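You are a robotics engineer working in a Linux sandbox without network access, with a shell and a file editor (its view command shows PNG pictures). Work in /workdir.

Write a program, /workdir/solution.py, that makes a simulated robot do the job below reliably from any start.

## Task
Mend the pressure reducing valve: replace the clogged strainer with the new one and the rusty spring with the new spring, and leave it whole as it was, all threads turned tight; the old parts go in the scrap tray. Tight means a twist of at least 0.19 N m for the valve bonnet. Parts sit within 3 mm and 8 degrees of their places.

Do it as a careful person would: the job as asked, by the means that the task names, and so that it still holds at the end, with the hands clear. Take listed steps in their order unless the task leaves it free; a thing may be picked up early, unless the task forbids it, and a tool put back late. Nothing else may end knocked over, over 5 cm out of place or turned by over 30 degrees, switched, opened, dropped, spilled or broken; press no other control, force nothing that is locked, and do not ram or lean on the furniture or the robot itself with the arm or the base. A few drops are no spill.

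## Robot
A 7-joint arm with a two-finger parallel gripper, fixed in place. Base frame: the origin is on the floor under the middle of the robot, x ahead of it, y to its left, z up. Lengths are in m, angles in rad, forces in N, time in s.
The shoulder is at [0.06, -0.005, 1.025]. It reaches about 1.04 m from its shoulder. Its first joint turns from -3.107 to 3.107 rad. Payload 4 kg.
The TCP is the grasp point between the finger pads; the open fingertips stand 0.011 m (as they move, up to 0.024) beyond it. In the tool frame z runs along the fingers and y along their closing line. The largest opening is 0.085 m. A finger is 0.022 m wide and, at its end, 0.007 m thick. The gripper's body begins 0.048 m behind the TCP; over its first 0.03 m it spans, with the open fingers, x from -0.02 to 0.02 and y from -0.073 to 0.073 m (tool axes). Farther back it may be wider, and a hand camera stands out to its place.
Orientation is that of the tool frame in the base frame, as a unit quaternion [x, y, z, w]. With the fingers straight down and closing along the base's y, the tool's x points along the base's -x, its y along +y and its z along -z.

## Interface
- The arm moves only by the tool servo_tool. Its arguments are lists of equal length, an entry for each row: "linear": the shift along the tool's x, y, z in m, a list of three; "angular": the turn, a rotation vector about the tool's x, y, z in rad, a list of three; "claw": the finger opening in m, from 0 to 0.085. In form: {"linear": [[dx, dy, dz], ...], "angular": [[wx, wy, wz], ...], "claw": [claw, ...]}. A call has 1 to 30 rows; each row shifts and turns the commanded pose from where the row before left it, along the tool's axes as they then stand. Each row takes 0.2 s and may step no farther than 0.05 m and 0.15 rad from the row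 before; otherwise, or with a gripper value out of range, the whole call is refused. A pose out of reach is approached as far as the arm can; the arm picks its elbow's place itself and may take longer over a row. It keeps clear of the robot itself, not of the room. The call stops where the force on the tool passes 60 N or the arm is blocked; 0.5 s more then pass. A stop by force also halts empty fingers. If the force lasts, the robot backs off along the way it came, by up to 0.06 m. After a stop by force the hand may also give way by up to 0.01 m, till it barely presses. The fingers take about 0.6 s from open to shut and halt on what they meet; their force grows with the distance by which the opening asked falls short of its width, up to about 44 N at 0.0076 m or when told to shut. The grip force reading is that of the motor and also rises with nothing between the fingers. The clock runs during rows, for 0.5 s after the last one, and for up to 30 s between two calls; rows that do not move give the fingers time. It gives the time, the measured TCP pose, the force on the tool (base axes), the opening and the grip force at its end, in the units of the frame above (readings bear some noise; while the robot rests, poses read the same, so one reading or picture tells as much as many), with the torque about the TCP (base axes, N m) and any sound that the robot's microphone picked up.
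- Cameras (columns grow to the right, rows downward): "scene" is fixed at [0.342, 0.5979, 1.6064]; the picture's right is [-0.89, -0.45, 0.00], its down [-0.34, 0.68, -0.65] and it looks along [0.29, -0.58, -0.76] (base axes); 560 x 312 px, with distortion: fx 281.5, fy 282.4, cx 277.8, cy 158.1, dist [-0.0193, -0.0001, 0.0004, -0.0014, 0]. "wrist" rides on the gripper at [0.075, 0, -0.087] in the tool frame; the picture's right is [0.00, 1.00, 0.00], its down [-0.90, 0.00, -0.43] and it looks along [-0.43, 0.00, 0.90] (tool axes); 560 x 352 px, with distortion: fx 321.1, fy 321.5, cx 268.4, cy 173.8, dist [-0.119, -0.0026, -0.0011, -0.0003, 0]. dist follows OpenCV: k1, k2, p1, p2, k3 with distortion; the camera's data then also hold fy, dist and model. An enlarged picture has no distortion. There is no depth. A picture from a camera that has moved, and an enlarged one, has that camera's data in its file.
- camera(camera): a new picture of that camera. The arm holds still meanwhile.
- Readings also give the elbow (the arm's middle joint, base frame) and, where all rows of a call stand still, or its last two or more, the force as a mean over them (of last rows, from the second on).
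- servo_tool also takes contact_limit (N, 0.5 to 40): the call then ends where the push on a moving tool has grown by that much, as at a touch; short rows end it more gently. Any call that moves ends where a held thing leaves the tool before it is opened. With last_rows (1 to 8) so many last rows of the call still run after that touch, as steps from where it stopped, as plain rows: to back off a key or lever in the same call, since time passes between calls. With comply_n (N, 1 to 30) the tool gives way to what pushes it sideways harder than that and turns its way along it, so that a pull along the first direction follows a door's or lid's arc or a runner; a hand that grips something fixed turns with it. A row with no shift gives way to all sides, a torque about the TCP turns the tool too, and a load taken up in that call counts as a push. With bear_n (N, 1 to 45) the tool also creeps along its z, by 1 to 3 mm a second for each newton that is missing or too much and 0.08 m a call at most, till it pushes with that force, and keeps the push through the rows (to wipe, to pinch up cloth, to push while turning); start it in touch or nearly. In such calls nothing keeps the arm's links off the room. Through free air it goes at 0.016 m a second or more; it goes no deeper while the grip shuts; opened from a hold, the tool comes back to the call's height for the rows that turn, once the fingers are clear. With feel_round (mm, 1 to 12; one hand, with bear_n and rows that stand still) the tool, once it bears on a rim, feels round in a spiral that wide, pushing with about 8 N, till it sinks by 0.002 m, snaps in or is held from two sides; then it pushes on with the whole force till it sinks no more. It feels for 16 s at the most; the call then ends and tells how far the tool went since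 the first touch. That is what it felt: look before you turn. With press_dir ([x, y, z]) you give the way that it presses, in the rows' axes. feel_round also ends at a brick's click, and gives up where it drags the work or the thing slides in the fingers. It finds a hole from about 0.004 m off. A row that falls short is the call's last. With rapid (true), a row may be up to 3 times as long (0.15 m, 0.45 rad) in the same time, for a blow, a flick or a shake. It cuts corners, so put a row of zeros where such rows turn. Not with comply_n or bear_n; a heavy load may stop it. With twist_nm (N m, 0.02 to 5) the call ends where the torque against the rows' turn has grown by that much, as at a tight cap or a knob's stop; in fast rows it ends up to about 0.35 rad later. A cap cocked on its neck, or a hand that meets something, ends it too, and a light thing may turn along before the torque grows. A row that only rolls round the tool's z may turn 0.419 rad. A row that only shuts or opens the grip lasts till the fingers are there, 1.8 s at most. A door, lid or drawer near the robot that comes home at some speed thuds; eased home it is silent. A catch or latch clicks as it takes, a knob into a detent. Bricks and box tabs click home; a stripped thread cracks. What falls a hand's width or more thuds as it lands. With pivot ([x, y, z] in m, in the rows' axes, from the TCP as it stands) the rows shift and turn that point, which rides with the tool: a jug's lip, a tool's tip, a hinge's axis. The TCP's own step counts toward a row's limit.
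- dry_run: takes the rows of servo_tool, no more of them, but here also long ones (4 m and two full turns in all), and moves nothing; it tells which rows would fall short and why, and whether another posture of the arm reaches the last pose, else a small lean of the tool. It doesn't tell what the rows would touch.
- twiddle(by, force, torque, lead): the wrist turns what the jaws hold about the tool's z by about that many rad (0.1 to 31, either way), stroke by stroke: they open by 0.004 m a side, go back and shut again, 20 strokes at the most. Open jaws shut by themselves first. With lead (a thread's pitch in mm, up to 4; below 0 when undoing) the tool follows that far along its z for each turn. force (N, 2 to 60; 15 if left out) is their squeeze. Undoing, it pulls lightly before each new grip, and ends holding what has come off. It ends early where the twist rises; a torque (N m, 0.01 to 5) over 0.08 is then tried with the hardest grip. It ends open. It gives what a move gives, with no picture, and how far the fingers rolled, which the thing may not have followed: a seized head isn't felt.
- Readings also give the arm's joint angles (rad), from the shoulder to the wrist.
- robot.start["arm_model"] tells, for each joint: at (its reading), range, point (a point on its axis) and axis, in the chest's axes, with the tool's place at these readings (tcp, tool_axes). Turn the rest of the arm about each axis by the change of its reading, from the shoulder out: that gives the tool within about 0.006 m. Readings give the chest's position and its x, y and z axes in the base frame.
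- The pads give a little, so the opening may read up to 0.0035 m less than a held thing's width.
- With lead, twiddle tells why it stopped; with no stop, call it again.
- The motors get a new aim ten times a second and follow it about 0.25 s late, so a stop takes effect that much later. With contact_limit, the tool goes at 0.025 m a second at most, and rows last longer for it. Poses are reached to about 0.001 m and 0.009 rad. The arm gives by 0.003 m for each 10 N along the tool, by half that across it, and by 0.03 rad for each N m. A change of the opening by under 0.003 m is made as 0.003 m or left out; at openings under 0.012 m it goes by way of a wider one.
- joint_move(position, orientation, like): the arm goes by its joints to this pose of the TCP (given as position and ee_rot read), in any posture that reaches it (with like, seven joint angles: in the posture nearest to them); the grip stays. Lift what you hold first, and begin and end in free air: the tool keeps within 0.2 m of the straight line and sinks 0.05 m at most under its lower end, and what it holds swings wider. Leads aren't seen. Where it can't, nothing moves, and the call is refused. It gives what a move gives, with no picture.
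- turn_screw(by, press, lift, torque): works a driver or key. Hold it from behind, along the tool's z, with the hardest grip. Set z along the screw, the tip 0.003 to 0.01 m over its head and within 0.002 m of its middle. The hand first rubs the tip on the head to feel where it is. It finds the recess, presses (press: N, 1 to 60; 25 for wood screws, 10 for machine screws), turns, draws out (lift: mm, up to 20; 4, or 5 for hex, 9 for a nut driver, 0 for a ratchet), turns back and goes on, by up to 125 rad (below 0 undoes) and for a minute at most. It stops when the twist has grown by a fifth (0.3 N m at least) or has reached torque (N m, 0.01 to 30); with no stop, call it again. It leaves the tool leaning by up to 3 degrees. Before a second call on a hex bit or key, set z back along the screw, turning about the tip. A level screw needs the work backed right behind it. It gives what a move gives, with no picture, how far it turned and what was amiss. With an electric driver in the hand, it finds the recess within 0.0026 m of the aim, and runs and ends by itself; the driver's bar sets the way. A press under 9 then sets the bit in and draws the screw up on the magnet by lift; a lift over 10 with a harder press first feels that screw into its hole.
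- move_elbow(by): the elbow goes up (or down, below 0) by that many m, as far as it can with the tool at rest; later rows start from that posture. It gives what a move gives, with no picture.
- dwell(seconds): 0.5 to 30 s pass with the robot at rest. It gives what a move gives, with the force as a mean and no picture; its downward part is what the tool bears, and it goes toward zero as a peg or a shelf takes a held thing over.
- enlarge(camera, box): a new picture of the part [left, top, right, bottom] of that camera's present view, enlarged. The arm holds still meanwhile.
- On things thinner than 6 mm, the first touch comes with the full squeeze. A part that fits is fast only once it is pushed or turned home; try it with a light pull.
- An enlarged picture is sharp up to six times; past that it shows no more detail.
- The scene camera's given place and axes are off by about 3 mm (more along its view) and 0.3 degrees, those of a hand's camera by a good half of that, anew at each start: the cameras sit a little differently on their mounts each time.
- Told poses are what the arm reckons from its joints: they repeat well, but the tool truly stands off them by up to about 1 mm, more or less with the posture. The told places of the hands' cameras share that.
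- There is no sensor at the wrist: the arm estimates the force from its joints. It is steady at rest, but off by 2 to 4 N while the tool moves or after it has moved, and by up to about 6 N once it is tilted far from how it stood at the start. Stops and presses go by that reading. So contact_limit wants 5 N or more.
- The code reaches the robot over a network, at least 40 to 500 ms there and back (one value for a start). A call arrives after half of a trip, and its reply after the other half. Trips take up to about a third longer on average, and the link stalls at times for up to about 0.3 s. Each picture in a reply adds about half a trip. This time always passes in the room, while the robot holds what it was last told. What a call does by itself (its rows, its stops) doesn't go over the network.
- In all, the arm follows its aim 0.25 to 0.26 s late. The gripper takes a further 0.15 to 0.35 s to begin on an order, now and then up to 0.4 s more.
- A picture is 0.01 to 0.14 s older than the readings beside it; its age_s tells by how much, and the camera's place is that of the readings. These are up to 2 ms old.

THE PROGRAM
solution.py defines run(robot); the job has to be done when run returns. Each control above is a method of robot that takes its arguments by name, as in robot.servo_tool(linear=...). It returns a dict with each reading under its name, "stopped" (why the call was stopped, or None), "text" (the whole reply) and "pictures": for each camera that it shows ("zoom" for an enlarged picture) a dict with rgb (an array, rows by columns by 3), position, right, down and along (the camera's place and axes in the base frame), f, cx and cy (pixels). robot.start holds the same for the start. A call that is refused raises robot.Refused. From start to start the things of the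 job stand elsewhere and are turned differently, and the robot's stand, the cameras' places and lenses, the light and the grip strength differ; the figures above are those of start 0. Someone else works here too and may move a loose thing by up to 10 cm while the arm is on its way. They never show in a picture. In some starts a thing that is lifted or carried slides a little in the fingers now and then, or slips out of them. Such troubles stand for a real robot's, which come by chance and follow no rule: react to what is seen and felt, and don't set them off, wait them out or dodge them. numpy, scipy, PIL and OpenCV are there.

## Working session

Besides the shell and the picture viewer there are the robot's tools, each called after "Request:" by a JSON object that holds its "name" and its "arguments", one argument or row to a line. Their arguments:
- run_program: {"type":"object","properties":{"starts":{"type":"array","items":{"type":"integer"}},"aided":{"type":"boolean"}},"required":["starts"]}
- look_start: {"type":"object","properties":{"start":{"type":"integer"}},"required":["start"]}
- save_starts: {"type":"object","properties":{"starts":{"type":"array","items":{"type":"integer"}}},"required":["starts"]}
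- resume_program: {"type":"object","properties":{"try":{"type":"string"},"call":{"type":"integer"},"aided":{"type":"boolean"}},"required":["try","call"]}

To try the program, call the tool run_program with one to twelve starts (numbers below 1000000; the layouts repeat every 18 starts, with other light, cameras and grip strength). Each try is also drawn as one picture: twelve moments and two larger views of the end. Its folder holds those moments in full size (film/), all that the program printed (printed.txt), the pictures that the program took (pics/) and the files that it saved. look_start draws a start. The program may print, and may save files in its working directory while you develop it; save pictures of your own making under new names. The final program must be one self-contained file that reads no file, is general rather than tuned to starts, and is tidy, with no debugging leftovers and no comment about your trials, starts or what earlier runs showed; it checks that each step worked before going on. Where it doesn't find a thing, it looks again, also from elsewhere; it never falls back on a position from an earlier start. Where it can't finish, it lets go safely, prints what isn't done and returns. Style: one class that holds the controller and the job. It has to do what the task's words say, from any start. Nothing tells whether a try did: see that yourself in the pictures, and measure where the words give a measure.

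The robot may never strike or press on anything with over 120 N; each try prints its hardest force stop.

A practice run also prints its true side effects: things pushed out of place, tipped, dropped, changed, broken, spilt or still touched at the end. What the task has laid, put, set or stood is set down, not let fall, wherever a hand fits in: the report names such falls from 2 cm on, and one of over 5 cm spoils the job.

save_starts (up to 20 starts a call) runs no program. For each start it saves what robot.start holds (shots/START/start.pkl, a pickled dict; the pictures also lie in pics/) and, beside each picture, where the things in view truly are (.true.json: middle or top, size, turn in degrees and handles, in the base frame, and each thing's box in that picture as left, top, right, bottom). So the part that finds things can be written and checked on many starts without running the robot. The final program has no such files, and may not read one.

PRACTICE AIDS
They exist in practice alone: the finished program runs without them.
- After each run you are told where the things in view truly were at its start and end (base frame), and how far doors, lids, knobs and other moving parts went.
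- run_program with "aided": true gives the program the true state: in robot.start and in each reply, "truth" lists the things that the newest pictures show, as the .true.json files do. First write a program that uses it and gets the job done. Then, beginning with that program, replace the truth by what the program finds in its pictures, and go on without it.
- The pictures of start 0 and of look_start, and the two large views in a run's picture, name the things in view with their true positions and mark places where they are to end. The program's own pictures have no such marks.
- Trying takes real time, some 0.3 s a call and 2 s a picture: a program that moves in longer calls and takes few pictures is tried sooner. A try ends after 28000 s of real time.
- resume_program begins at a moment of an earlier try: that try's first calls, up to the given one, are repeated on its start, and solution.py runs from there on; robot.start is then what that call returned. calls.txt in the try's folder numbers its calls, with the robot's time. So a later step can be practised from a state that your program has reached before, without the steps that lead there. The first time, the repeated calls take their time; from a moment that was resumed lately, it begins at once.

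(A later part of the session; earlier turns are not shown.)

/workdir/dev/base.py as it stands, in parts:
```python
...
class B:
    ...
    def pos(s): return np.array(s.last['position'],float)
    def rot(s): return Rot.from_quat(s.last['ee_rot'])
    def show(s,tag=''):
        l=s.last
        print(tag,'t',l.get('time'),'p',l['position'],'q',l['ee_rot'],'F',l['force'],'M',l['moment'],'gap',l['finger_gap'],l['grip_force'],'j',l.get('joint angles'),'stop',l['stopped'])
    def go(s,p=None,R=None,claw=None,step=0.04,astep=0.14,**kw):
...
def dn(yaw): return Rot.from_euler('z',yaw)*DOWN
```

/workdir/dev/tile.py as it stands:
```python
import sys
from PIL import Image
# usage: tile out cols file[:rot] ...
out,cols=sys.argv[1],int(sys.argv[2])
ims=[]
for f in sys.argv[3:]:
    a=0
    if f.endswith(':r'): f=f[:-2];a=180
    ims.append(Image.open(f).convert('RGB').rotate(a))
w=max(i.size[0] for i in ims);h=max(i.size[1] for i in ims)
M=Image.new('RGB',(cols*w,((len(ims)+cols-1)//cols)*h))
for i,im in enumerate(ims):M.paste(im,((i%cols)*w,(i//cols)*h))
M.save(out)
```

```bash
cd /workdir; cut -c1-220 runs/006_start1/printed.txt | head -52;  cd runs/006_start1; python3 ../../dev/tile.py ../../dev/a.png 2 b.png held.png:r valve0.png:r valve1.png:r
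```

```text
 t 2.3 p [0.5149, -0.2104, 1.0004] q [-0.001, 1.0, 0.001, -0.001] F [-0.2, 2.2, 0.1] M [-0.29, -0.12, -0.02] gap 0.0852 0.1 j [-2.991, -0.773, -1.864, 1.328, -0.733, 1.548, -2.096] stop None
 t 4.3 p [0.5158, -0.21, 0.8775] q [-0.001, 1.0, -0.002, 0.001] F [-0.1, 1.0, 0.0] M [-0.09, -0.07, 0.01] gap 0.07 0.0 j [-2.985, -0.918, -1.936, 1.543, -0.88, 1.297, -1.976] stop None
back t 6.2 p [0.5159, -0.2105, 0.878] q [0.511, 0.859, -0.003, 0.003] F [0.4, 1.9, -0.1] M [-0.2, 0.05, -0.01] gap 0.0604 0.1 j [-2.923, -1.243, -1.449, 1.543, -1.244, 1.688, -2.85] stop None
centre t 7.0 p [0.5147, -0.2102, 0.8779] q [0.511, 0.86, 0.004, 0.0] F [-0.1, 1.7, -0.3] M [-0.18, -0.04, -0.05] gap 0.06 0.1 j [-2.93, -1.237, -1.456, 1.541, -1.244, 1.695, -2.845] stop None
grip t 8.7 p [0.5149, -0.2102, 0.8781] q [0.511, 0.86, 0.004, 0.0] F [-0.4, 1.6, -0.2] M [-0.15, -0.07, -0.04] gap 0.0428 26.3 j [-2.93, -1.237, -1.456, 1.541, -1.244, 1.695, -2.845] stop None
turn t 15.3 p [0.5151, -0.2101, 0.8799] q [0.642, 0.767, 0.002, -0.001] F [1.9, 0.1, 1.8] M [-0.07, -0.06, -0.03] gap 0.0423 26.4 j [-3.061, -0.817, -2.133, 1.539, -0.728, 1.199, 2.81] stop None
    {'name': 'valve bonnet', 'centre': [0.515, -0.21, 0.854], 'size': [0.058, 0.058, 0.109], 'yaw': -110.0, 'tilt': 0, 'foot_top_z': [0.8, 0.909]}
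back t 23.1 p [0.5139, -0.2101, 0.8788] q [0.514, 0.858, 0.002, -0.002] F [0.5, 2.3, 0.3] M [-0.35, -0.01, 0.04] gap 0.06 0.0 j [-2.946, -1.34, -1.316, 1.539, -1.34, 1.831, -2.819] stop None
centre t 23.9 p [0.5158, -0.2096, 0.8804] q [0.513, 0.858, 0.002, 0.002] F [0.0, 2.2, -0.1] M [-0.37, -0.1, -0.02] gap 0.06 0.1 j [-2.939, -1.321, -1.337, 1.539, -1.326, 1.805, -2.824] stop None
grip t 25.7 p [0.5151, -0.2101, 0.8808] q [0.511, 0.859, 0.0, 0.002] F [-2.3, 1.2, 0.4] M [-0.37, -0.09, 0.02] gap 0.044 26.9 j [-2.939, -1.321, -1.335, 1.539, -1.325, 1.805, -2.82] stop None
turn t 32.1 p [0.515, -0.21, 0.8825] q [0.641, 0.768, 0.001, 0.0] F [-3.5, 0.9, 1.8] M [0.0, -0.16, -0.07] gap 0.044 27.4 j [-3.063, -0.808, -2.142, 1.538, -0.714, 1.194, 2.803] stop None
    {'name': 'valve bonnet', 'centre': [0.515, -0.21, 0.856], 'size': [0.058, 0.058, 0.109], 'yaw': -128.0, 'tilt': 0, 'foot_top_z': [0.802, 0.911]}
back t 39.9 p [0.5157, -0.2097, 0.8818] q [0.512, 0.859, -0.002, 0.001] F [-0.2, 0.6, -0.6] M [-0.1, -0.08, 0.06] gap 0.06 0.1 j [-2.941, -1.337, -1.311, 1.534, -1.337, 1.829, -2.82] stop None
centre t 40.8 p [0.5149, -0.2102, 0.8817] q [0.511, 0.86, 0.004, 0.002] F [-0.2, 1.0, -0.7] M [-0.19, -0.08, 0.09] gap 0.06 0.1 j [-2.941, -1.314, -1.34, 1.541, -1.323, 1.805, -2.813] stop None
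grip t 42.7 p [0.515, -0.2103, 0.8819] q [0.511, 0.86, 0.003, 0.003] F [-0.3, 0.8, -0.6] M [-0.19, -0.08, 0.09] gap 0.0435 26.9 j [-2.941, -1.314, -1.339, 1.541, -1.323, 1.805, -2.815] stop None
turn t 49.1 p [0.5149, -0.21, 0.8839] q [0.642, 0.767, 0.001, -0.002] F [1.2, 0.6, -1.4] M [-0.13, 0.08, 0.02] gap 0.0435 26.9 j [-3.063, -0.813, -2.133, 1.531, -0.719, 1.21, 2.801] stop None
    {'name': 'valve bonnet', 'centre': [0.515, -0.21, 0.858], 'size': [0.058, 0.058, 0.109], 'yaw': -146.0, 'tilt': 0, 'foot_top_z': [0.804, 0.913]}
back t 57.0 p [0.5146, -0.2103, 0.8828] q [0.514, 0.858, 0.001, 0.002] F [-0.1, 0.8, -0.3] M [-0.17, -0.04, 0.0] gap 0.0609 0.0 j [-2.946, -1.34, -1.302, 1.538, -1.346, 1.84, -2.819] stop None
centre t 57.9 p [0.5154, -0.2096, 0.8843] q [0.513, 0.858, 0.002, 0.002] F [0.5, 0.8, -0.2] M [-0.2, -0.03, -0.04] gap 0.0609 0.0 j [-2.941, -1.318, -1.328, 1.536, -1.325, 1.815, -2.824] stop None
grip t 59.6 p [0.5149, -0.2099, 0.8845] q [0.51, 0.86, 0.003, -0.002] F [-0.3, 0.6, -0.2] M [-0.14, -0.08, 0.0] gap 0.0432 26.7 j [-2.946, -1.316, -1.332, 1.525, -1.319, 1.82, -2.819] stop None
turn t 66.0 p [0.5149, -0.2096, 0.8862] q [0.641, 0.767, 0.001, -0.002] F [0.6, 1.6, 2.5] M [-0.13, -0.08, 0.0] gap 0.0432 26.4 j [-3.06, -0.808, -2.133, 1.531, -0.714, 1.21, 2.798] stop None
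    {'name': 'valve bonnet', 'centre': [0.515, -0.21, 0.86], 'size': [0.058, 0.058, 0.109], 'yaw': -166.0, 'tilt': 0, 'foot_top_z': [0.806, 0.915]}
back t 74.0 p [0.5148, -0.2096, 0.8855] q [0.514, 0.858, 0.0, -0.001] F [-0.8, 0.8, 0.5] M [-0.27, -0.15, 0.04] gap 0.0604 0.1 j [-2.944, -1.332, -1.309, 1.527, -1.332, 1.836, -2.827] stop None
centre t 74.8 p [0.5151, -0.2098, 0.8859] q [0.513, 0.858, 0.0, -0.001] F [-0.5, 0.9, -0.2] M [-0.28, -0.12, 0.04] gap 0.0604 0.1 j [-2.944, -1.319, -1.325, 1.525, -1.321, 1.824, -2.827] stop None
grip t 76.8 p [0.5151, -0.2103, 0.8863] q [0.513, 0.858, -0.001, -0.001] F [-0.6, 0.7, 0.1] M [-0.27, -0.11, 0.05] gap 0.044 26.3 j [-2.944, -1.319, -1.323, 1.525, -1.321, 1.822, -2.827] stop None
turn t 79.9 p [0.5152, -0.2101, 0.8868] q [-0.674, 0.739, 0.002, 0.001] F [0.6, 1.5, -0.1] M [-0.27, 0.0, 0.05] gap 0.044 26.2 j [-2.944, -1.028, -1.73, 1.524, -1.018, 1.464, -0.412] stop None
    {'name': 'valve bonnet', 'centre': [0.515, -0.21, 0.861], 'size': [0.058, 0.058, 0.109], 'yaw': -20.0, 'tilt': 0, 'foot_top_z': [0.806, 0.915]}
 t 81.2 p [0.5154, -0.2099, 0.8966] q [-0.673, 0.74, 0.002, 0.001] F [0.2, 1.4, -0.8] M [-0.29, -0.08, 0.04] gap 0.044 26.6 j [-2.944, -1.016, -1.719, 1.51, -1.005, 1.482, -0.424] stop None
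 t 85.8 p [0.5154, -0.2101, 0.9864] q [-0.672, 0.74, 0.002, 0.001] F [0.2, 0.6, -1.6] M [-0.16, -0.01, 0.03] gap 0.044 26.9 j [-2.953, -0.909, -1.649, 1.354, -0.908, 1.648, -0.504] stop None
{'name': 'new strainer', 'centre': [0.406, 0.041, 0.774], 'size': [0.037, 0.037, 0.034], 'yaw': -30.0, 'tilt': 0, 'foot_top_z': [0.757, 0.791]}
{'name': 'valve cartridge', 'centre': [0.515, -0.21, 0.822], 'size': [0.041, 0.041, 0.054], 'yaw': -90.0, 'tilt': 0, 'foot_top_z': [0.795, 0.849]}
{'name': 'new spring', 'centre': [0.447, 0.125, 0.752], 'size': [0.026, 0.025, 0.04], 'yaw': -3.0, 'tilt': 90, 'foot_top_z': [0.736, 0.769]}
{'name': 'spring plate', 'centre': [0.515, -0.21, 0.877], 'size': [0.029, 0.029, 0.023], 'yaw': -90.0, 'tilt': 0, 'foot_top_z': [0.866, 0.889]}
{'name': 'valve bonnet', 'centre': [0.515, -0.21, 0.96], 'size': [0.058, 0.058, 0.109], 'yaw': -20.0, 'tilt': 0, 'foot_top_z': [0.906, 1.015]}
{'name': 'clogged strainer', 'centre': [0.515, -0.21, 0.809], 'size': [0.037, 0.037, 0.034], 'yaw': -90.0, 'tilt': 0, 'foot_top_z': [0.792, 0.826]}
{'name': 'rusty spring', 'centre': [0.515, -0.21, 0.855], 'size': [0.026, 0.025, 0.04], 'yaw': -90.0, 'tilt': 0, 'foot_top_z': [0.835, 0.875]}
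{'name': 'scrap', 'top': [0.517, 0.223, 0.744], 'size': [0.144, 0.184], 'yaw': -95.0}
{'name': 'reducing valve stand', 'centre': [0.515, -0.21, 0.775], 'size': [0.22, 0.14, 0.07], 'yaw': -90.0, 'tilt': 0, 'foot_top_z': [0.74, 0.81]}
{'name': 'spares board', 'centre': [0.52, 0.018, 0.748], 'size': [0.17, 0.24, 0.017], 'yaw': -86.0, 'tilt': 0, 'foot_top_z': [0.74, 0.757]}
{'name': 'reducing valve leaflet', 'centre': [0.819, 0.083, 0.873], 'size': [0.42, 0.193, 0.265], 'yaw': -84.0, 'tilt': 0, 'foot_top_z': [0.74, 1.005]}
 t 87.5 p [0.516, -0.2537, 0.9843] q [-0.504, 0.864, -0.001, 0.001] F [-0.3, 1.4, -1.4] M [-0.17, -0.08, 0.03] gap 0.044 27.2 j [-3.058, -0.99, -1.569, 1.288, -1.011, 1.723, -0.836] stop None
 t 88.6 p [0.5165, -0.2542, 0.9828] q [-0.497, 0.868, -0.002, 0.001] F [-1.1, 1.5, -1.4] M [-0.22, -0.19, 0.02] gap 0.044 27.2 j [-3.06, -0.993, -1.569, 1.286, -1.014, 1.723, -0.853] stop None
 t 91.3 p [0.5216, -0.2596, 0.9671] q [-0.459, 0.889, -0.006, 0.001] F [-0.5, 1.6, -1.4] M [-0.21, -0.13, 0.08] gap 0.044 26.6 j [-3.065, -1.037, -1.548, 1.3, -1.063, 1.716, -0.92] stop None
 t 93.5 p [0.5214, -0.2592, 0.9671] q [-0.459, 0.889, -0.005, 0.001] F [-0.4, 1.3, -0.2] M [-0.15, -0.13, 0.1] gap 0.0848 0.1 j [-3.063, -1.026, -1.566, 1.3, -1.047, 1.703, -0.927] stop None
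 t 97.0 p [0.4211, -0.2094, 0.9771] q [0.001, 0.919, -0.004, 0.394] F [0.5, -0.7, 0.1] M [-0.08, 0.06, 0.0] gap 0.0848 0.0 j [-3.063, -0.6, -1.539, 2.328, -1.477, 1.433, -0.864] stop None
    {'name': 'new strainer', 'centre': [0.406, 0.041, 0.774], 'size': [0.037, 0.037, 0.034], 'yaw': -30.0, 'tilt': 0, 'foot_top_z': [0.757, 0.791]}
    {'name': 'valve cartridge', 'centre': [0.515, -0.21, 0.822], 'size': [0.041, 0.041, 0.054], 'yaw': -90.0, 'tilt': 0, 'foot_top_z': [0.795, 0.849]}
    {'name': 'new spring', 'centre': [0.447, 0.125, 0.752], 'size': [0.026, 0.025, 0.04], 'yaw': -3.0, 'tilt': 90, 'foot_top_z': [0.736, 0.769]}
    {'name': 'spring plate', 'centre': [0.515, -0.21, 0.877], 'size': [0.029, 0.029, 0.023], 'yaw': -90.0, 'tilt': 0, 'foot_top_z': [0.866, 0.889]}
    {'name': 'valve bonnet', 'centre': [0.483, -0.645, 0.766], 'size': [0.058, 0.058, 0.109], 'yaw': 107.0, 'tilt': 96, 'foot_top_z': [0.722, 0.81]}
    {'name': 'clogged strainer', 'centre': [0.515, -0.21, 0.809], 'size': [0.037, 0.037, 0.034], 'yaw': -90.0, 'tilt': 0, 'foot_top_z': [0.792, 0.826]}
    {'name': 'rusty spring', 'centre': [0.515, -0.21, 0.855], 'size': [0.026, 0.025, 0.04], 'yaw': -90.0, 'tilt': 0, 'foot_top_z': [0.835, 0.875]}
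```

View /workdir/dev/a.png

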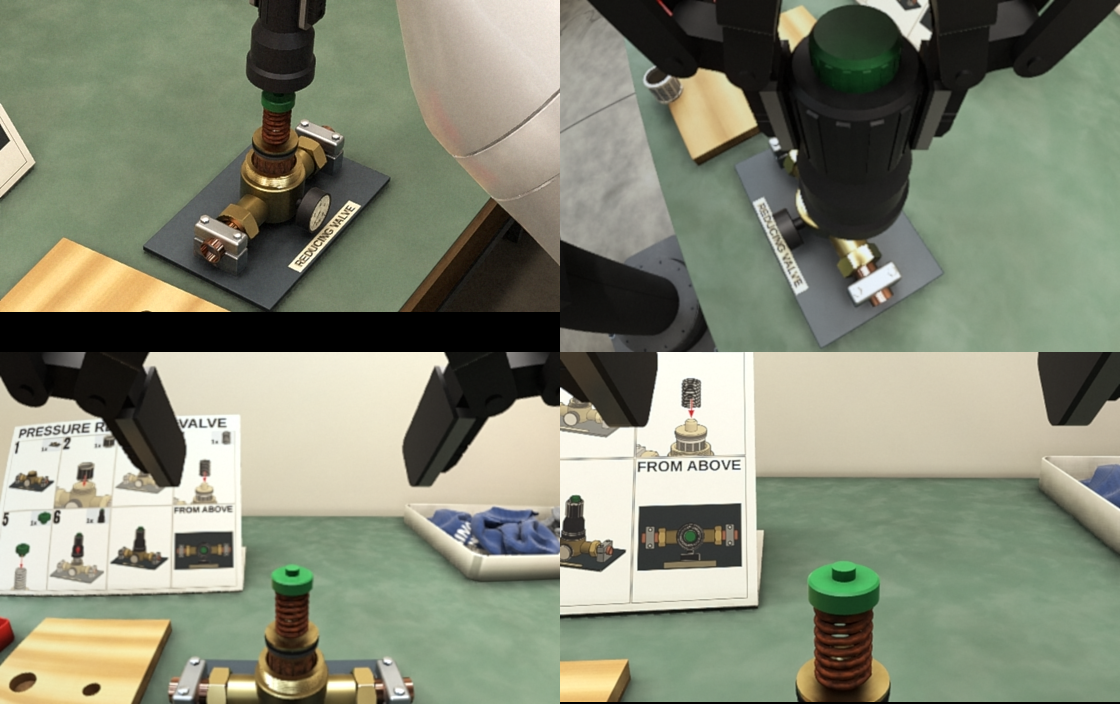

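```bash
cd /workdir; cat > dev/e4.py <<'E'
def run(robot):
    b=B(robot)
    b.show('start')
    try:
        b.last=robot.joint_move(position=[0.45,0,1.15],orientation=dn(np.pi).as_quat().tolist(),like=[0,0.3,0,1.3,0,1.5,0])
    except robot.Refused as e: print('refused',e)
    b.show('jm');print(b.last['text'])
    def err(p,R): return np.round((b.pos()-p)*1000,1), np.round((b.rot()*R.inv()).as_rotvec()*1000,1)
    rng=np.random.default_rng(0)
    for k in range(5):
        p=np.array([rng.uniform(0.42,0.62),rng.uniform(-0.3,0.3),rng.uniform(0.95,1.0)]);R=dn(np.pi+rng.uniform(-1.5,1.5))
        b.go(p,R);print('go',*err(p,R),b.last['joint angles'])
        for i in range(2):
            b.last=robot.servo_tool(linear=[[0,0,0]],angular=[[0,0,0]],claw=[0.085]);print('  zero',*err(p,R))
        for i in range(3):
            b.go(p,R);print('  again',*err(p,R))
E
cat dev/base.py dev/e4.py > solution.py
```

```text
(no output)
```

Request:
{"name": "run_program", "arguments": {
  "starts": [1,2,3,4]
}}

```text
start 1: the program ran to its end; ended at 45 s after 31 calls; force stops 0; side effects: none; picture: runs/007_start1/film.png
truly, at the start (base frame, m): new strainer middle [0.406, 0.041, 0.774], turned -30.0 degrees; new spring middle [0.447, 0.125, 0.752], turned -3.0 degrees; valve bonnet middle [0.515, -0.21, 0.853], turned -90.0 degrees; scrap top [0.517, 0.223, 0.744], turned -95.0 degrees; spares board middle [0.52, 0.018, 0.748], turned -86.0 degrees
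truly, at the end (base frame, m): new strainer middle [0.406, 0.041, 0.774], turned -30.0 degrees; new spring middle [0.447, 0.125, 0.752], turned -3.0 degrees; valve bonnet middle [0.515, -0.21, 0.853], turned -90.0 degrees; scrap top [0.517, 0.223, 0.744], turned -95.0 degrees; spares board middle [0.52, 0.018, 0.748], turned -86.0 degrees; reducing valve leaflet middle [0.819, 0.083, 0.873], turned -84.0 degrees; scrap tray middle [0.517, 0.223, 0.755], turned -95.0 degrees; reducing valve stand middle [0.515, -0.21, 0.775], turned -90.0 degrees
start t 0.0 p [0.3765, -0.0087, 1.1633] q [-0.001, 1.0, 0.0, 0.0] F [0.0, 0.0, 0.0] M [0.0, 0.0, 0.0] gap 0.0852 0.0 j [-2.011, -0.452, -1.265, 1.452, -0.443, 1.81, -2.477] stop None
jm t 7.9 p [0.45, -0.0, 1.1502] q [1.0, 0.0, 0.001, -0.001] F [-0.6, 0.3, -0.2] M [-0.14, -0.16, 0.02] gap 0.0852 0.2 j [-0.04, 0.183, -0.045, 1.321, 0.007, 1.635, -0.003] stop None
time: 7.9
position: [0.45, -0.0, 1.1502]
ee_rot: [1.0, 0.0, 0.001, -0.001]
force: [-0.6, 0.3, -0.2]
moment: [-0.14, -0.16, 0.02]
finger_gap: 0.0852
grip_force: 0.2
joint angles: [-0.04, 0.183, -0.045, 1.321, 0.007, 1.635, -0.003]
elbow: [0.1363, -0.008, 1.439]
chest position: [-0.0001, -0.0001, 1.0248]
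chest axes: [[1.0, 0.0, 0.0], [0.0, 1.0, 0.0], [0.0, 0.0, 1.0]]
go [-0.7 -0.6  0.1] [1.3 1.5 1.3] [-0.094, 0.55, 0.305, 1.438, -0.169, 1.182, -1.028]
  zero [-0.7 -0.7 -0.2] [-0.2  2.8  5.6]
  zero [-0.6 -0.7 -0. ] [-0.  -0.   5.6]
  again [ 0.3 -0.1 -0.1] [-0.2  2.8 -4.4]
  again [ 0.3 -0.1 -0.1] [-0.2  2.8 -4.4]
  again [-0.3  0.7  0.1] [-0.  -0.   5.6]
go [ 0.4 -0.9 -0.4] [-6.2 -6.5  1.2] [0.333, 0.707, -0.234, 1.063, 0.162, 1.384, 0.148]
  zero [ 0.2 -0.1 -0.1] [-3.6 -7.7 -0.7]
  zero [ 0.2 -0.2 -0.2] [-3.6 -7.7 -0.7]
  again [ 0.4 -0.2 -0.3] [-0.1  6.3 -0.7]
  again [ 0.1 -0.4  1.2] [ 2.6 -1.2 -0.7]
  again [-0.4  0.4 -0.4] [ 2.6 -1.2 -0.7]
go [-0.   0.3  0.6] [-2.7 -2.9 -1.2] [0.658, 0.583, 0.271, 1.241, -0.147, 1.335, -1.89]
  zero [0.3 0.2 0.2] [-4.1 -4.4  4.4]
  zero [0.2 0.2 0.2] [-4.1 -4.4  4.4]
  again [ 0.2  0.1 -0.6] [ 2.7  2.9 -6.9]
  again [-0.3 -0.1  1. ] [2.7 2.9 1.6]
  again [-0.3 -0.1 -0.6] [-5.5 -3.   4.4]
go [-1.1 -0.3 -1.6] [ 7.3  5.2 -0.8] [-0.393, 0.761, 0.232, 0.93, -0.162, 1.473, -0.394]
  zero [-2.3  0.1 -1.1] [ 2.8  5.3 -3.5]
  zero [-2.3  0.1 -1. ] [ 2.8  5.3 -3.5]
  again [ 0.4 -0.3  0.1] [ 0.7 -7.2 -3.5]
  again [ 0.5 -0.2  0.1] [-4.5  0.1  5.5]
  again [-0.9 -0.4  0.1] [ 2.8  5.3 -5.2]
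go [-0.3  0.6 -0.1] [-4.   0.5 -0.6] [0.068, 0.592, 0.035, 1.3, -0.017, 1.251, -0.264]
  zero [-0.2  0.4 -0.1] [-0.  -0.  -2.6]
  zero [-0.2  0.4 -0.1] [-0.  -0.  -2.6]
  again [-0.1  0.2 -0.1] [-0.  -0.   7.5]
  again [ 0.5 -0.4  0. ] [-0.  -0.  -2.6]
  again [-0.1  0.6 -0.3] [-0.  -0.  -2.6]

start 2: the program ran to its end; ended at 45 s after 31 calls; force stops 0; side effects: none; picture: runs/007_start2/film.png
truly, at the start (base frame, m): new strainer middle [0.533, 0.127, 0.774], turned 102.0 degrees; new spring middle [0.47, 0.041, 0.777], turned 146.0 degrees; valve bonnet middle [0.565, -0.16, 0.853], turned -90.0 degrees; scrap top [0.575, 0.308, 0.744], turned -69.0 degrees; scrap tray middle [0.575, 0.308, 0.755], turned -69.0 degrees; spares board middle [0.57, 0.091, 0.748], turned -87.0 degrees
truly, at the end (base frame, m): new strainer middle [0.533, 0.127, 0.774], turned 102.0 degrees; new spring middle [0.47, 0.041, 0.777], turned 146.0 degrees; valve bonnet middle [0.565, -0.16, 0.853], turned -90.0 degrees; scrap top [0.575, 0.308, 0.744], turned -69.0 degrees; spares board middle [0.57, 0.091, 0.748], turned -87.0 degrees; reducing valve stand middle [0.565, -0.16, 0.775], turned -90.0 degrees; reducing valve leaflet middle [0.835, 0.075, 0.873], turned -89.0 degrees; scrap tray middle [0.575, 0.308, 0.755], turned -69.0 degrees
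start t 0.0 p [0.3423, 0.2426, 1.0952] q [0.001, 1.0, 0.001, -0.001] F [0.0, 0.0, 0.0] M [0.0, 0.0, 0.0] gap 0.0851 0.1 j [0.527, 0.152, -0.213, 1.538, 0.03, 1.456, 2.4] stop None
jm t 7.7 p [0.4503, -0.0003, 1.1501] q [1.0, 0.001, -0.001, 0.0] F [0.8, -0.1, -0.3] M [0.15, -0.04, 0.12] gap 0.0851 0.0 j [0.033, 0.183, 0.049, 1.321, -0.009, 1.639, 0.016] stop None
time: 7.7
position: [0.4503, -0.0003, 1.1501]
ee_rot: [1.0, 0.001, -0.001, 0.0]
force: [0.8, -0.1, -0.3]
moment: [0.15, -0.04, 0.12]
finger_gap: 0.0851
grip_force: 0.0
joint angles: [0.033, 0.183, 0.049, 1.321, -0.009, 1.639, 0.016]
elbow: [0.137, -0.003, 1.4381]
chest position: [-0.0, 0.0, 1.0248]
chest axes: [[1.0, 0.0, 0.0], [0.0, 1.0, 0.0], [0.0, 0.0, 1.0]]
go [ 0.  -0.6 -0.1] [-0.2  2.8 -7.2] [-0.089, 0.552, 0.311, 1.436, -0.173, 1.183, -1.035]
  zero [-0.1  0.   0.3] [-2.8 -0.2 -4.4]
  zero [-0.1  0.   0.3] [-2.8 -0.2 -4.4]
  again [-0.1  0.   0.2] [-1.5  1.3 -4.4]
  again [ 0.1  0.4 -0.4] [ 7.3 -3.8  5.6]
  again [-0.4 -0.5 -0.2] [-2.8 -0.2  5.6]
go [ 1.8  0.5 -0.1] [-7.   1.7 -3.2] [0.337, 0.719, -0.229, 1.038, 0.155, 1.403, 0.148]
  zero [1.6 0.1 0.2] [-2.6  1.2 -5.1]
  zero [1.6 0.1 0.2] [-2.6  1.2 -5.1]
  again [ 0.1 -0.4  0.4] [ 2.6 -1.2  3.1]
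  again [ 0.   0.1 -0.3] [ 0.7 -1.9  3.1]
  again [-0.1  0.1 -0.4] [ 0.7 -1.9 -7.7]
go [-0.  -0.2  1.2] [ 2.7  2.9 -1.2] [0.651, 0.586, 0.271, 1.236, -0.155, 1.342, -1.88]
  zero [ 0.2 -0.1  1. ] [1.2 4.3 1.6]
  zero [ 0.2 -0.2  1. ] [1.2 4.3 1.6]
  again [ 0.1 -0.5 -0.2] [1.2 4.3 1.6]
  again [ 0.5  0.6 -0.3] [-2.7 -2.9 -5.5]
  again [-0.9  0.2  0.2] [-1.2 -4.3  4.4]
go [ 0.1 -0.8 -0.4] [ 0.9  1.8 -3.5] [-0.389, 0.761, 0.236, 0.927, -0.161, 1.471, -0.398]
  zero [-0.1 -0.5  0. ] [ 0.1  4.5 -3.5]
  zero [-0.1 -0.4  0.1] [ 0.1  4.5 -3.5]
  again [-0.1 -0.4  0.1] [0.1 4.5 3.7]
  again [0.6 0.5 0.3] [-3.6 -2.6 -5.2]
  again [-0.6  0.3 -1. ] [ 6.2 -1.   3.7]
go [ 0.6 -0.7 -0.7] [-10.2  -0.8  -4.6] [0.07, 0.593, 0.04, 1.302, -0.014, 1.246, -0.269]
  zero [ 0.5 -0.5 -0.6] [-4.4 -3.5 -2.6]
  zero [ 0.6 -0.6 -0.6] [-4.4 -3.5 -4.6]
  again [-0.1 -0.1  0.3] [0.7 6.  5.5]
  again [-0.4  0.   0. ] [ 3.7 -2.4 -4.6]
  again [-0.2  0.3 -0.9] [ 2.  -0.2 -2.6]

start 3: the program ran to its end; ended at 46 s after 31 calls; force stops 0; side effects: none; picture: runs/007_start3/film.png
truly, at the start (base frame, m): new strainer middle [0.508, 0.126, 0.774], turned -105.0 degrees; new spring middle [0.504, 0.022, 0.752], turned -10.0 degrees; valve bonnet middle [0.615, -0.11, 0.853], turned -90.0 degrees; scrap top [0.584, 0.352, 0.744], turned -95.0 degrees; reducing valve stand middle [0.615, -0.11, 0.775], turned -90.0 degrees; spares board middle [0.606, 0.121, 0.748], turned -98.0 degrees
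truly, at the end (base frame, m): new strainer middle [0.508, 0.126, 0.774], turned -105.0 degrees; new spring middle [0.504, 0.022, 0.752], turned -10.0 degrees; valve bonnet middle [0.615, -0.11, 0.853], turned -90.0 degrees; scrap top [0.584, 0.352, 0.744], turned -95.0 degrees; spares board middle [0.606, 0.121, 0.748], turned -98.0 degrees; reducing valve stand middle [0.615, -0.11, 0.775], turned -90.0 degrees; reducing valve leaflet middle [0.881, 0.156, 0.873], turned -89.0 degrees; scrap tray middle [0.584, 0.352, 0.755], turned -95.0 degrees
start t 0.0 p [0.4568, -0.0544, 1.0933] q [0.0, 1.0, 0.0, 0.0] F [0.0, 0.0, 0.0] M [0.0, 0.0, 0.0] gap 0.0852 0.0 j [0.342, 0.225, 0.623, 1.485, -0.131, 1.473, -2.859] stop None
jm t 9.0 p [0.4505, 0.0001, 1.1503] q [1.0, -0.003, -0.002, 0.001] F [-1.2, 0.0, -0.6] M [0.02, -0.04, 0.22] gap 0.0852 0.0 j [0.023, 0.185, 0.033, 1.318, -0.005, 1.642, 0.003] stop None
time: 9.0
position: [0.4505, 0.0001, 1.1503]
ee_rot: [1.0, -0.003, -0.002, 0.001]
force: [-1.2, 0.0, -0.6]
moment: [0.02, -0.04, 0.22]
finger_gap: 0.0852
grip_force: 0.0
joint angles: [0.023, 0.185, 0.033, 1.318, -0.005, 1.642, 0.003]
elbow: [0.138, -0.004, 1.4381]
chest position: [-0.0, 0.0001, 1.0247]
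chest axes: [[1.0, 0.0, 0.0], [0.0, 1.0, 0.0], [0.0, 0.0, 1.0]]
go [ 1.3  0.3 -0. ] [-0.  -0.   6.9] [-0.086, 0.552, 0.314, 1.436, -0.175, 1.18, -1.021]
  zero [1.2 0.5 0.2] [-1.3 -1.5  8.4]
  zero [1.2 0.5 0.2] [-1.3 -1.5  8.4]
  again [ 0.4 -0.2  0.1] [-1.3 -1.5 -0. ]
  again [-0.1  0.7 -0.5] [-1.3 -1.5 -0. ]
  again [-0.6  0.1 -0.6] [ 6.8  4.7 -0. ]
go [ 0.5 -0.2  0.3] [-7.5 -2.7 -0.7] [0.339, 0.71, -0.223, 1.052, 0.154, 1.393, 0.15]
  zero [ 0.3 -0.2  0.5] [-5.  -3.9 -3.2]
  zero [ 0.3 -0.2  0.6] [-2.4 -5.1 -3.2]
  again [ 0.4 -0.4  0.6] [ 3.8  1.3 -3.2]
  again [-0.1  0.4 -0.8] [3.1 3.2 5.6]
  again [ 0.6 -0.4 -0. ] [-5.  -3.9 -3.2]
go [-0.9  0.1  0.7] [ 0.2 -5.7 -1.2] [0.661, 0.581, 0.278, 1.248, -0.154, 1.33, -1.887]
  zero [-0.6 -0.   0.5] [-1.2 -4.3  1.6]
  zero [-0.6 -0.   0.4] [-1.2 -4.3  1.6]
  again [0.5 0.6 0.1] [1.  9.9 1.6]
  again [-0.9 -0.   0.6] [ 0.1 -2.8  1.6]
  again [ 0.5 -0.4 -0.8] [-1.2 -4.3  1.6]
go [-2.2 -0.1  0.5] [ 0.1  4.5 -7.9] [-0.386, 0.756, 0.243, 0.937, -0.164, 1.471, -0.4]
  zero [-2.2 -0.1  0.6] [ 0.1  4.5 -7.9]
  zero [-2.2 -0.1  0.6] [ 0.1  4.5 -7.9]
  again [-0.7  0.1 -0.6] [-0.1 -4.5  1. ]
  again [0.9 0.1 0.6] [-4.5  0.1  1. ]
  again [-0.6  0.  -0.6] [2. 8. 1.]
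go [-0.   0.   0.8] [-4.4 -3.5  3.3] [0.07, 0.588, 0.042, 1.304, -0.019, 1.246, -0.26]
  zero [-0.   0.2  0.7] [-0.5 -4.  -0.6]
  zero [-0.   0.1  0.8] [-0.5 -4.  -0.6]
  again [ 0.4  0.1 -0.2] [-0.5 -4.  -0.6]
  again [ 0.5  0.1 -0.2] [-0.5 -4.  -0.6]
  again [-0.4 -0.6  0.4] [-1.1  8.2 -0.6]

start 4: the program ran to its end; ended at 49 s after 31 calls; force stops 0; side effects: none; picture: runs/007_start4/film.png
truly, at the start (base frame, m): new strainer middle [0.427, 0.085, 0.759], turned -84.0 degrees; new spring middle [0.518, 0.04, 0.777], turned -84.0 degrees; valve bonnet middle [0.565, -0.16, 0.853], turned -90.0 degrees; scrap top [0.546, 0.309, 0.744], turned -64.0 degrees
truly, at the end (base frame, m): new strainer middle [0.427, 0.085, 0.759], turned -84.0 degrees; new spring middle [0.518, 0.04, 0.777], turned -84.0 degrees; valve bonnet middle [0.565, -0.16, 0.853], turned -90.0 degrees; scrap top [0.546, 0.309, 0.744], turned -64.0 degrees; spares board middle [0.594, 0.088, 0.748], turned -84.0 degrees; reducing valve stand middle [0.565, -0.16, 0.775], turned -90.0 degrees; reducing valve leaflet middle [0.841, 0.022, 0.873], turned -90.0 degrees; scrap tray middle [0.546, 0.309, 0.755], turned -64.0 degrees
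start t 0.0 p [0.372, -0.0617, 1.1624] q [0.0, 1.0, -0.001, 0.002] F [0.0, 0.0, 0.0] M [0.0, 0.0, 0.0] gap 0.0852 0.1 j [-2.192, -0.475, -1.246, 1.454, -0.464, 1.819, -2.283] stop None
jm t 7.4 p [0.4498, 0.0004, 1.1498] q [1.0, 0.002, 0.0, -0.002] F [-1.0, -1.1, 2.2] M [0.1, -0.27, 0.1] gap 0.0852 0.1 j [-0.005, 0.183, 0.0, 1.321, -0.003, 1.637, 0.009] stop None
time: 7.4
position: [0.4498, 0.0004, 1.1498]
ee_rot: [1.0, 0.002, 0.0, -0.002]
force: [-1.0, -1.1, 2.2]
moment: [0.1, -0.27, 0.1]
finger_gap: 0.0852
grip_force: 0.1
joint angles: [-0.005, 0.183, 0.0, 1.321, -0.003, 1.637, 0.009]
elbow: [0.136, -0.0061, 1.439]
chest position: [0.0001, -0.0, 1.0249]
chest axes: [[1.0, 0.0, 0.0], [0.0, 1.0, 0.0], [0.0, 0.0, 1.0]]
go [-0.3 -1.9  0.9] [-4.3  1.2 -7.2] [-0.086, 0.55, 0.316, 1.438, -0.169, 1.182, -1.035]
  zero [-0.3 -1.8  0.8] [-5.8  2.5 -7.2]
  zero [-0.2 -1.8  0.8] [-5.8  2.5 -7.2]
  again [-0.7  0.1  0.1] [-2.5 -5.8  1.3]
  again [ 0.4  0.5 -0. ] [7.  1.8 1.3]
  again [-0.1 -0.8  0.3] [-5.8  2.5  2.8]
go [ 1.3 -0.3  0.8] [-3.1 -3.2 -5.1] [0.335, 0.71, -0.227, 1.051, 0.154, 1.395, 0.148]
  zero [ 1.2 -0.3  0.7] [ 1.3 -3.8 -7.7]
  zero [ 1.2 -0.3  0.7] [-1.2 -2.6 -7.7]
  again [-0.6  0.4 -0.4] [8.2 0.8 7.5]
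  again [ 0.3 -0.2  0.7] [-3.2  3.1 -3.2]
  again [ 0.1 -0.7 -0. ] [-1.2 -2.6 -3.2]
go [-0.7  1.2  0.4] [ 0.1 -2.8  1.6] [0.66, 0.583, 0.272, 1.244, -0.152, 1.33, -1.883]
  zero [-0.3  1.   0.2] [ 0.1 -2.8  7.3]
  zero [-0.4  1.   0.3] [ 0.1 -2.8  7.3]
  again [ 0.4 -0.1  0.3] [ 0.1 -2.8 -1.2]
  again [ 0.7 -0.   0.2] [-2.9  2.7 -2.7]
  again [-1.2  0.4 -1. ] [-4.4  4.1 -2.7]
go [ 1.2 -0.7 -3.7] [ 8.9 -0.2  3.7] [-0.394, 0.764, 0.232, 0.93, -0.169, 1.468, -0.389]
  zero [ 0.9 -0.3 -3.5] [ 4.5 -0.1  1. ]
  zero [ 1.  -0.3 -3.6] [ 4.5 -0.1  1. ]
  again [ 0.1 -0.8  0.6] [ 4.5 -0.1 -0.8]
  again [ 0.4  0.9 -0.6] [-2.8 -5.3  1. ]
  again [-0.5  0.2  0.6] [ 1.   6.2 -0.8]
go [ 0.1 -0.6 -0.6] [-8.   0.9  3.3] [0.07, 0.592, 0.04, 1.304, -0.016, 1.246, -0.26]
  zero [ 0.2 -0.6 -0.4] [-4.2 -1.5  1.3]
  zero [ 0.2 -0.6 -0.4] [-4.2 -1.5  1.3]
  again [ 0.3 -0.6 -0.2] [4.4 3.5 1.3]
  again [-0.5  0.8 -0.3] [-4.2 -1.5  1.3]
  again [ 0.7 -0.3  0. ] [ 4.4  3.5 -6.6]
```

```bash
cd /workdir; cat runs/007*/printed.txt | cut -c1-200; head -qn2 runs/00[89]*/printed.txt runs/010*/printed.txt | cut -c1-220
```

```text
start t 0.0 p [0.3765, -0.0087, 1.1633] q [-0.001, 1.0, 0.0, 0.0] F [0.0, 0.0, 0.0] M [0.0, 0.0, 0.0] gap 0.0852 0.0 j [-2.011, -0.452, -1.265, 1.452, -0.443, 1.81, -2.477] stop None
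jm t 7.9 p [0.45, -0.0, 1.1502] q [1.0, 0.0, 0.001, -0.001] F [-0.6, 0.3, -0.2] M [-0.14, -0.16, 0.02] gap 0.0852 0.2 j [-0.04, 0.183, -0.045, 1.321, 0.007, 1.635, -0.003] stop None
time: 7.9
position: [0.45, -0.0, 1.1502]
ee_rot: [1.0, 0.0, 0.001, -0.001]
force: [-0.6, 0.3, -0.2]
moment: [-0.14, -0.16, 0.02]
finger_gap: 0.0852
grip_force: 0.2
joint angles: [-0.04, 0.183, -0.045, 1.321, 0.007, 1.635, -0.003]
elbow: [0.1363, -0.008, 1.439]
chest position: [-0.0001, -0.0001, 1.0248]
chest axes: [[1.0, 0.0, 0.0], [0.0, 1.0, 0.0], [0.0, 0.0, 1.0]]
go [-0.7 -0.6  0.1] [1.3 1.5 1.3] [-0.094, 0.55, 0.305, 1.438, -0.169, 1.182, -1.028]
  zero [-0.7 -0.7 -0.2] [-0.2  2.8  5.6]
  zero [-0.6 -0.7 -0. ] [-0.  -0.   5.6]
  again [ 0.3 -0.1 -0.1] [-0.2  2.8 -4.4]
  again [ 0.3 -0.1 -0.1] [-0.2  2.8 -4.4]
  again [-0.3  0.7  0.1] [-0.  -0.   5.6]
go [ 0.4 -0.9 -0.4] [-6.2 -6.5  1.2] [0.333, 0.707, -0.234, 1.063, 0.162, 1.384, 0.148]
  zero [ 0.2 -0.1 -0.1] [-3.6 -7.7 -0.7]
  zero [ 0.2 -0.2 -0.2] [-3.6 -7.7 -0.7]
  again [ 0.4 -0.2 -0.3] [-0.1  6.3 -0.7]
  again [ 0.1 -0.4  1.2] [ 2.6 -1.2 -0.7]
  again [-0.4  0.4 -0.4] [ 2.6 -1.2 -0.7]
go [-0.   0.3  0.6] [-2.7 -2.9 -1.2] [0.658, 0.583, 0.271, 1.241, -0.147, 1.335, -1.89]
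  zero [0.3 0.2 0.2] [-4.1 -4.4  4.4]
  zero [0.2 0.2 0.2] [-4.1 -4.4  4.4]
  again [ 0.2  0.1 -0.6] [ 2.7  2.9 -6.9]
  again [-0.3 -0.1  1. ] [2.7 2.9 1.6]
  again [-0.3 -0.1 -0.6] [-5.5 -3.   4.4]
go [-1.1 -0.3 -1.6] [ 7.3  5.2 -0.8] [-0.393, 0.761, 0.232, 0.93, -0.162, 1.473, -0.394]
  zero [-2.3  0.1 -1.1] [ 2.8  5.3 -3.5]
  zero [-2.3  0.1 -1. ] [ 2.8  5.3 -3.5]
  again [ 0.4 -0.3  0.1] [ 0.7 -7.2 -3.5]
  again [ 0.5 -0.2  0.1] [-4.5  0.1  5.5]
  again [-0.9 -0.4  0.1] [ 2.8  5.3 -5.2]
go [-0.3  0.6 -0.1] [-4.   0.5 -0.6] [0.068, 0.592, 0.035, 1.3, -0.017, 1.251, -0.264]
  zero [-0.2  0.4 -0.1] [-0.  -0.  -2.6]
  zero [-0.2  0.4 -0.1] [-0.  -0.  -2.6]
  again [-0.1  0.2 -0.1] [-0.  -0.   7.5]
  again [ 0.5 -0.4  0. ] [-0.  -0.  -2.6]
  again [-0.1  0.6 -0.3] [-0.  -0.  -2.6]
start t 0.0 p [0.3423, 0.2426, 1.0952] q [0.001, 1.0, 0.001, -0.001] F [0.0, 0.0, 0.0] M [0.0, 0.0, 0.0] gap 0.0851 0.1 j [0.527, 0.152, -0.213, 1.538, 0.03, 1.456, 2.4] stop None
jm t 7.7 p [0.4503, -0.0003, 1.1501] q [1.0, 0.001, -0.001, 0.0] F [0.8, -0.1, -0.3] M [0.15, -0.04, 0.12] gap 0.0851 0.0 j [0.033, 0.183, 0.049, 1.321, -0.009, 1.639, 0.016] stop None
time: 7.7
position: [0.4503, -0.0003, 1.1501]
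ee_rot: [1.0, 0.001, -0.001, 0.0]
force: [0.8, -0.1, -0.3]
moment: [0.15, -0.04, 0.12]
finger_gap: 0.0851
grip_force: 0.0
joint angles: [0.033, 0.183, 0.049, 1.321, -0.009, 1.639, 0.016]
elbow: [0.137, -0.003, 1.4381]
chest position: [-0.0, 0.0, 1.0248]
chest axes: [[1.0, 0.0, 0.0], [0.0, 1.0, 0.0], [0.0, 0.0, 1.0]]
go [ 0.  -0.6 -0.1] [-0.2  2.8 -7.2] [-0.089, 0.552, 0.311, 1.436, -0.173, 1.183, -1.035]
  zero [-0.1  0.   0.3] [-2.8 -0.2 -4.4]
  zero [-0.1  0.   0.3] [-2.8 -0.2 -4.4]
  again [-0.1  0.   0.2] [-1.5  1.3 -4.4]
  again [ 0.1  0.4 -0.4] [ 7.3 -3.8  5.6]
  again [-0.4 -0.5 -0.2] [-2.8 -0.2  5.6]
go [ 1.8  0.5 -0.1] [-7.   1.7 -3.2] [0.337, 0.719, -0.229, 1.038, 0.155, 1.403, 0.148]
  zero [1.6 0.1 0.2] [-2.6  1.2 -5.1]
  zero [1.6 0.1 0.2] [-2.6  1.2 -5.1]
  again [ 0.1 -0.4  0.4] [ 2.6 -1.2  3.1]
  again [ 0.   0.1 -0.3] [ 0.7 -1.9  3.1]
  again [-0.1  0.1 -0.4] [ 0.7 -1.9 -7.7]
go [-0.  -0.2  1.2] [ 2.7  2.9 -1.2] [0.651, 0.586, 0.271, 1.236, -0.155, 1.342, -1.88]
  zero [ 0.2 -0.1  1. ] [1.2 4.3 1.6]
  zero [ 0.2 -0.2  1. ] [1.2 4.3 1.6]
  again [ 0.1 -0.5 -0.2] [1.2 4.3 1.6]
  again [ 0.5  0.6 -0.3] [-2.7 -2.9 -5.5]
  again [-0.9  0.2  0.2] [-1.2 -4.3  4.4]
go [ 0.1 -0.8 -0.4] [ 0.9  1.8 -3.5] [-0.389, 0.761, 0.236, 0.927, -0.161, 1.471, -0.398]
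  zero [-0.1 -0.5  0. ] [ 0.1  4.5 -3.5]
  zero [-0.1 -0.4  0.1] [ 0.1  4.5 -3.5]
  again [-0.1 -0.4  0.1] [0.1 4.5 3.7]
  again [0.6 0.5 0.3] [-3.6 -2.6 -5.2]
  again [-0.6  0.3 -1. ] [ 6.2 -1.   3.7]
go [ 0.6 -0.7 -0.7] [-10.2  -0.8  -4.6] [0.07, 0.593, 0.04, 1.302, -0.014, 1.246, -0.269]
  zero [ 0.5 -0.5 -0.6] [-4.4 -3.5 -2.6]
  zero [ 0.6 -0.6 -0.6] [-4.4 -3.5 -4.6]
  again [-0.1 -0.1  0.3] [0.7 6.  5.5]
  again [-0.4  0.   0. ] [ 3.7 -2.4 -4.6]
  again [-0.2  0.3 -0.9] [ 2.  -0.2 -2.6]
start t 0.0 p [0.4568, -0.0544, 1.0933] q [0.0, 1.0, 0.0, 0.0] F [0.0, 0.0, 0.0] M [0.0, 0.0, 0.0] gap 0.0852 0.0 j [0.342, 0.225, 0.623, 1.485, -0.131, 1.473, -2.859] stop None
jm t 9.0 p [0.4505, 0.0001, 1.1503] q [1.0, -0.003, -0.002, 0.001] F [-1.2, 0.0, -0.6] M [0.02, -0.04, 0.22] gap 0.0852 0.0 j [0.023, 0.185, 0.033, 1.318, -0.005, 1.642, 0.003] stop None
time: 9.0
position: [0.4505, 0.0001, 1.1503]
ee_rot: [1.0, -0.003, -0.002, 0.001]
force: [-1.2, 0.0, -0.6]
moment: [0.02, -0.04, 0.22]
finger_gap: 0.0852
grip_force: 0.0
joint angles: [0.023, 0.185, 0.033, 1.318, -0.005, 1.642, 0.003]
elbow: [0.138, -0.004, 1.4381]
chest position: [-0.0, 0.0001, 1.0247]
chest axes: [[1.0, 0.0, 0.0], [0.0, 1.0, 0.0], [0.0, 0.0, 1.0]]
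go [ 1.3  0.3 -0. ] [-0.  -0.   6.9] [-0.086, 0.552, 0.314, 1.436, -0.175, 1.18, -1.021]
  zero [1.2 0.5 0.2] [-1.3 -1.5  8.4]
  zero [1.2 0.5 0.2] [-1.3 -1.5  8.4]
  again [ 0.4 -0.2  0.1] [-1.3 -1.5 -0. ]
  again [-0.1  0.7 -0.5] [-1.3 -1.5 -0. ]
  again [-0.6  0.1 -0.6] [ 6.8  4.7 -0. ]
go [ 0.5 -0.2  0.3] [-7.5 -2.7 -0.7] [0.339, 0.71, -0.223, 1.052, 0.154, 1.393, 0.15]
  zero [ 0.3 -0.2  0.5] [-5.  -3.9 -3.2]
  zero [ 0.3 -0.2  0.6] [-2.4 -5.1 -3.2]
  again [ 0.4 -0.4  0.6] [ 3.8  1.3 -3.2]
  again [-0.1  0.4 -0.8] [3.1 3.2 5.6]
  again [ 0.6 -0.4 -0. ] [-5.  -3.9 -3.2]
go [-0.9  0.1  0.7] [ 0.2 -5.7 -1.2] [0.661, 0.581, 0.278, 1.248, -0.154, 1.33, -1.887]
  zero [-0.6 -0.   0.5] [-1.2 -4.3  1.6]
  zero [-0.6 -0.   0.4] [-1.2 -4.3  1.6]
  again [0.5 0.6 0.1] [1.  9.9 1.6]
  again [-0.9 -0.   0.6] [ 0.1 -2.8  1.6]
  again [ 0.5 -0.4 -0.8] [-1.2 -4.3  1.6]
go [-2.2 -0.1  0.5] [ 0.1  4.5 -7.9] [-0.386, 0.756, 0.243, 0.937, -0.164, 1.471, -0.4]
  zero [-2.2 -0.1  0.6] [ 0.1  4.5 -7.9]
  zero [-2.2 -0.1  0.6] [ 0.1  4.5 -7.9]
  again [-0.7  0.1 -0.6] [-0.1 -4.5  1. ]
  again [0.9 0.1 0.6] [-4.5  0.1  1. ]
  again [-0.6  0.  -0.6] [2. 8. 1.]
go [-0.   0.   0.8] [-4.4 -3.5  3.3] [0.07, 0.588, 0.042, 1.304, -0.019, 1.246, -0.26]
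  zero [-0.   0.2  0.7] [-0.5 -4.  -0.6]
  zero [-0.   0.1  0.8] [-0.5 -4.  -0.6]
  again [ 0.4  0.1 -0.2] [-0.5 -4.  -0.6]
  again [ 0.5  0.1 -0.2] [-0.5 -4.  -0.6]
  again [-0.4 -0.6  0.4] [-1.1  8.2 -0.6]
start t 0.0 p [0.372, -0.0617, 1.1624] q [0.0, 1.0, -0.001, 0.002] F [0.0, 0.0, 0.0] M [0.0, 0.0, 0.0] gap 0.0852 0.1 j [-2.192, -0.475, -1.246, 1.454, -0.464, 1.819, -2.283] stop None
jm t 7.4 p [0.4498, 0.0004, 1.1498] q [1.0, 0.002, 0.0, -0.002] F [-1.0, -1.1, 2.2] M [0.1, -0.27, 0.1] gap 0.0852 0.1 j [-0.005, 0.183, 0.0, 1.321, -0.003, 1.637, 0.009] stop None
time: 7.4
position: [0.4498, 0.0004, 1.1498]
ee_rot: [1.0, 0.002, 0.0, -0.002]
force: [-1.0, -1.1, 2.2]
moment: [0.1, -0.27, 0.1]
finger_gap: 0.0852
grip_force: 0.1
joint angles: [-0.005, 0.183, 0.0, 1.321, -0.003, 1.637, 0.009]
elbow: [0.136, -0.0061, 1.439]
chest position: [0.0001, -0.0, 1.0249]
chest axes: [[1.0, 0.0, 0.0], [0.0, 1.0, 0.0], [0.0, 0.0, 1.0]]
go [-0.3 -1.9  0.9] [-4.3  1.2 -7.2] [-0.086, 0.55, 0.316, 1.438, -0.169, 1.182, -1.035]
  zero [-0.3 -1.8  0.8] [-5.8  2.5 -7.2]
  zero [-0.2 -1.8  0.8] [-5.8  2.5 -7.2]
  again [-0.7  0.1  0.1] [-2.5 -5.8  1.3]
  again [ 0.4  0.5 -0. ] [7.  1.8 1.3]
  again [-0.1 -0.8  0.3] [-5.8  2.5  2.8]
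go [ 1.3 -0.3  0.8] [-3.1 -3.2 -5.1] [0.335, 0.71, -0.227, 1.051, 0.154, 1.395, 0.148]
  zero [ 1.2 -0.3  0.7] [ 1.3 -3.8 -7.7]
  zero [ 1.2 -0.3  0.7] [-1.2 -2.6 -7.7]
  again [-0.6  0.4 -0.4] [8.2 0.8 7.5]
  again [ 0.3 -0.2  0.7] [-3.2  3.1 -3.2]
  again [ 0.1 -0.7 -0. ] [-1.2 -2.6 -3.2]
go [-0.7  1.2  0.4] [ 0.1 -2.8  1.6] [0.66, 0.583, 0.272, 1.244, -0.152, 1.33, -1.883]
  zero [-0.3  1.   0.2] [ 0.1 -2.8  7.3]
  zero [-0.4  1.   0.3] [ 0.1 -2.8  7.3]
  again [ 0.4 -0.1  0.3] [ 0.1 -2.8 -1.2]
  again [ 0.7 -0.   0.2] [-2.9  2.7 -2.7]
  again [-1.2  0.4 -1. ] [-4.4  4.1 -2.7]
go [ 1.2 -0.7 -3.7] [ 8.9 -0.2  3.7] [-0.394, 0.764, 0.232, 0.93, -0.169, 1.468, -0.389]
  zero [ 0.9 -0.3 -3.5] [ 4.5 -0.1  1. ]
  zero [ 1.  -0.3 -3.6] [ 4.5 -0.1  1. ]
  again [ 0.1 -0.8  0.6] [ 4.5 -0.1 -0.8]
  again [ 0.4  0.9 -0.6] [-2.8 -5.3  1. ]
  again [-0.5  0.2  0.6] [ 1.   6.2 -0.8]
go [ 0.1 -0.6 -0.6] [-8.   0.9  3.3] [0.07, 0.592, 0.04, 1.304, -0.016, 1.246, -0.26]
  zero [ 0.2 -0.6 -0.4] [-4.2 -1.5  1.3]
  zero [ 0.2 -0.6 -0.4] [-4.2 -1.5  1.3]
  again [ 0.3 -0.6 -0.2] [4.4 3.5 1.3]
  again [-0.5  0.8 -0.3] [-4.2 -1.5  1.3]
  again [ 0.7 -0.3  0. ] [ 4.4  3.5 -6.6]head: cannot open 'runs/00[89]*/printed.txt' for reading: No such file or directory
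head: cannot open 'runs/010*/printed.txt' for reading: No such file or directory
```

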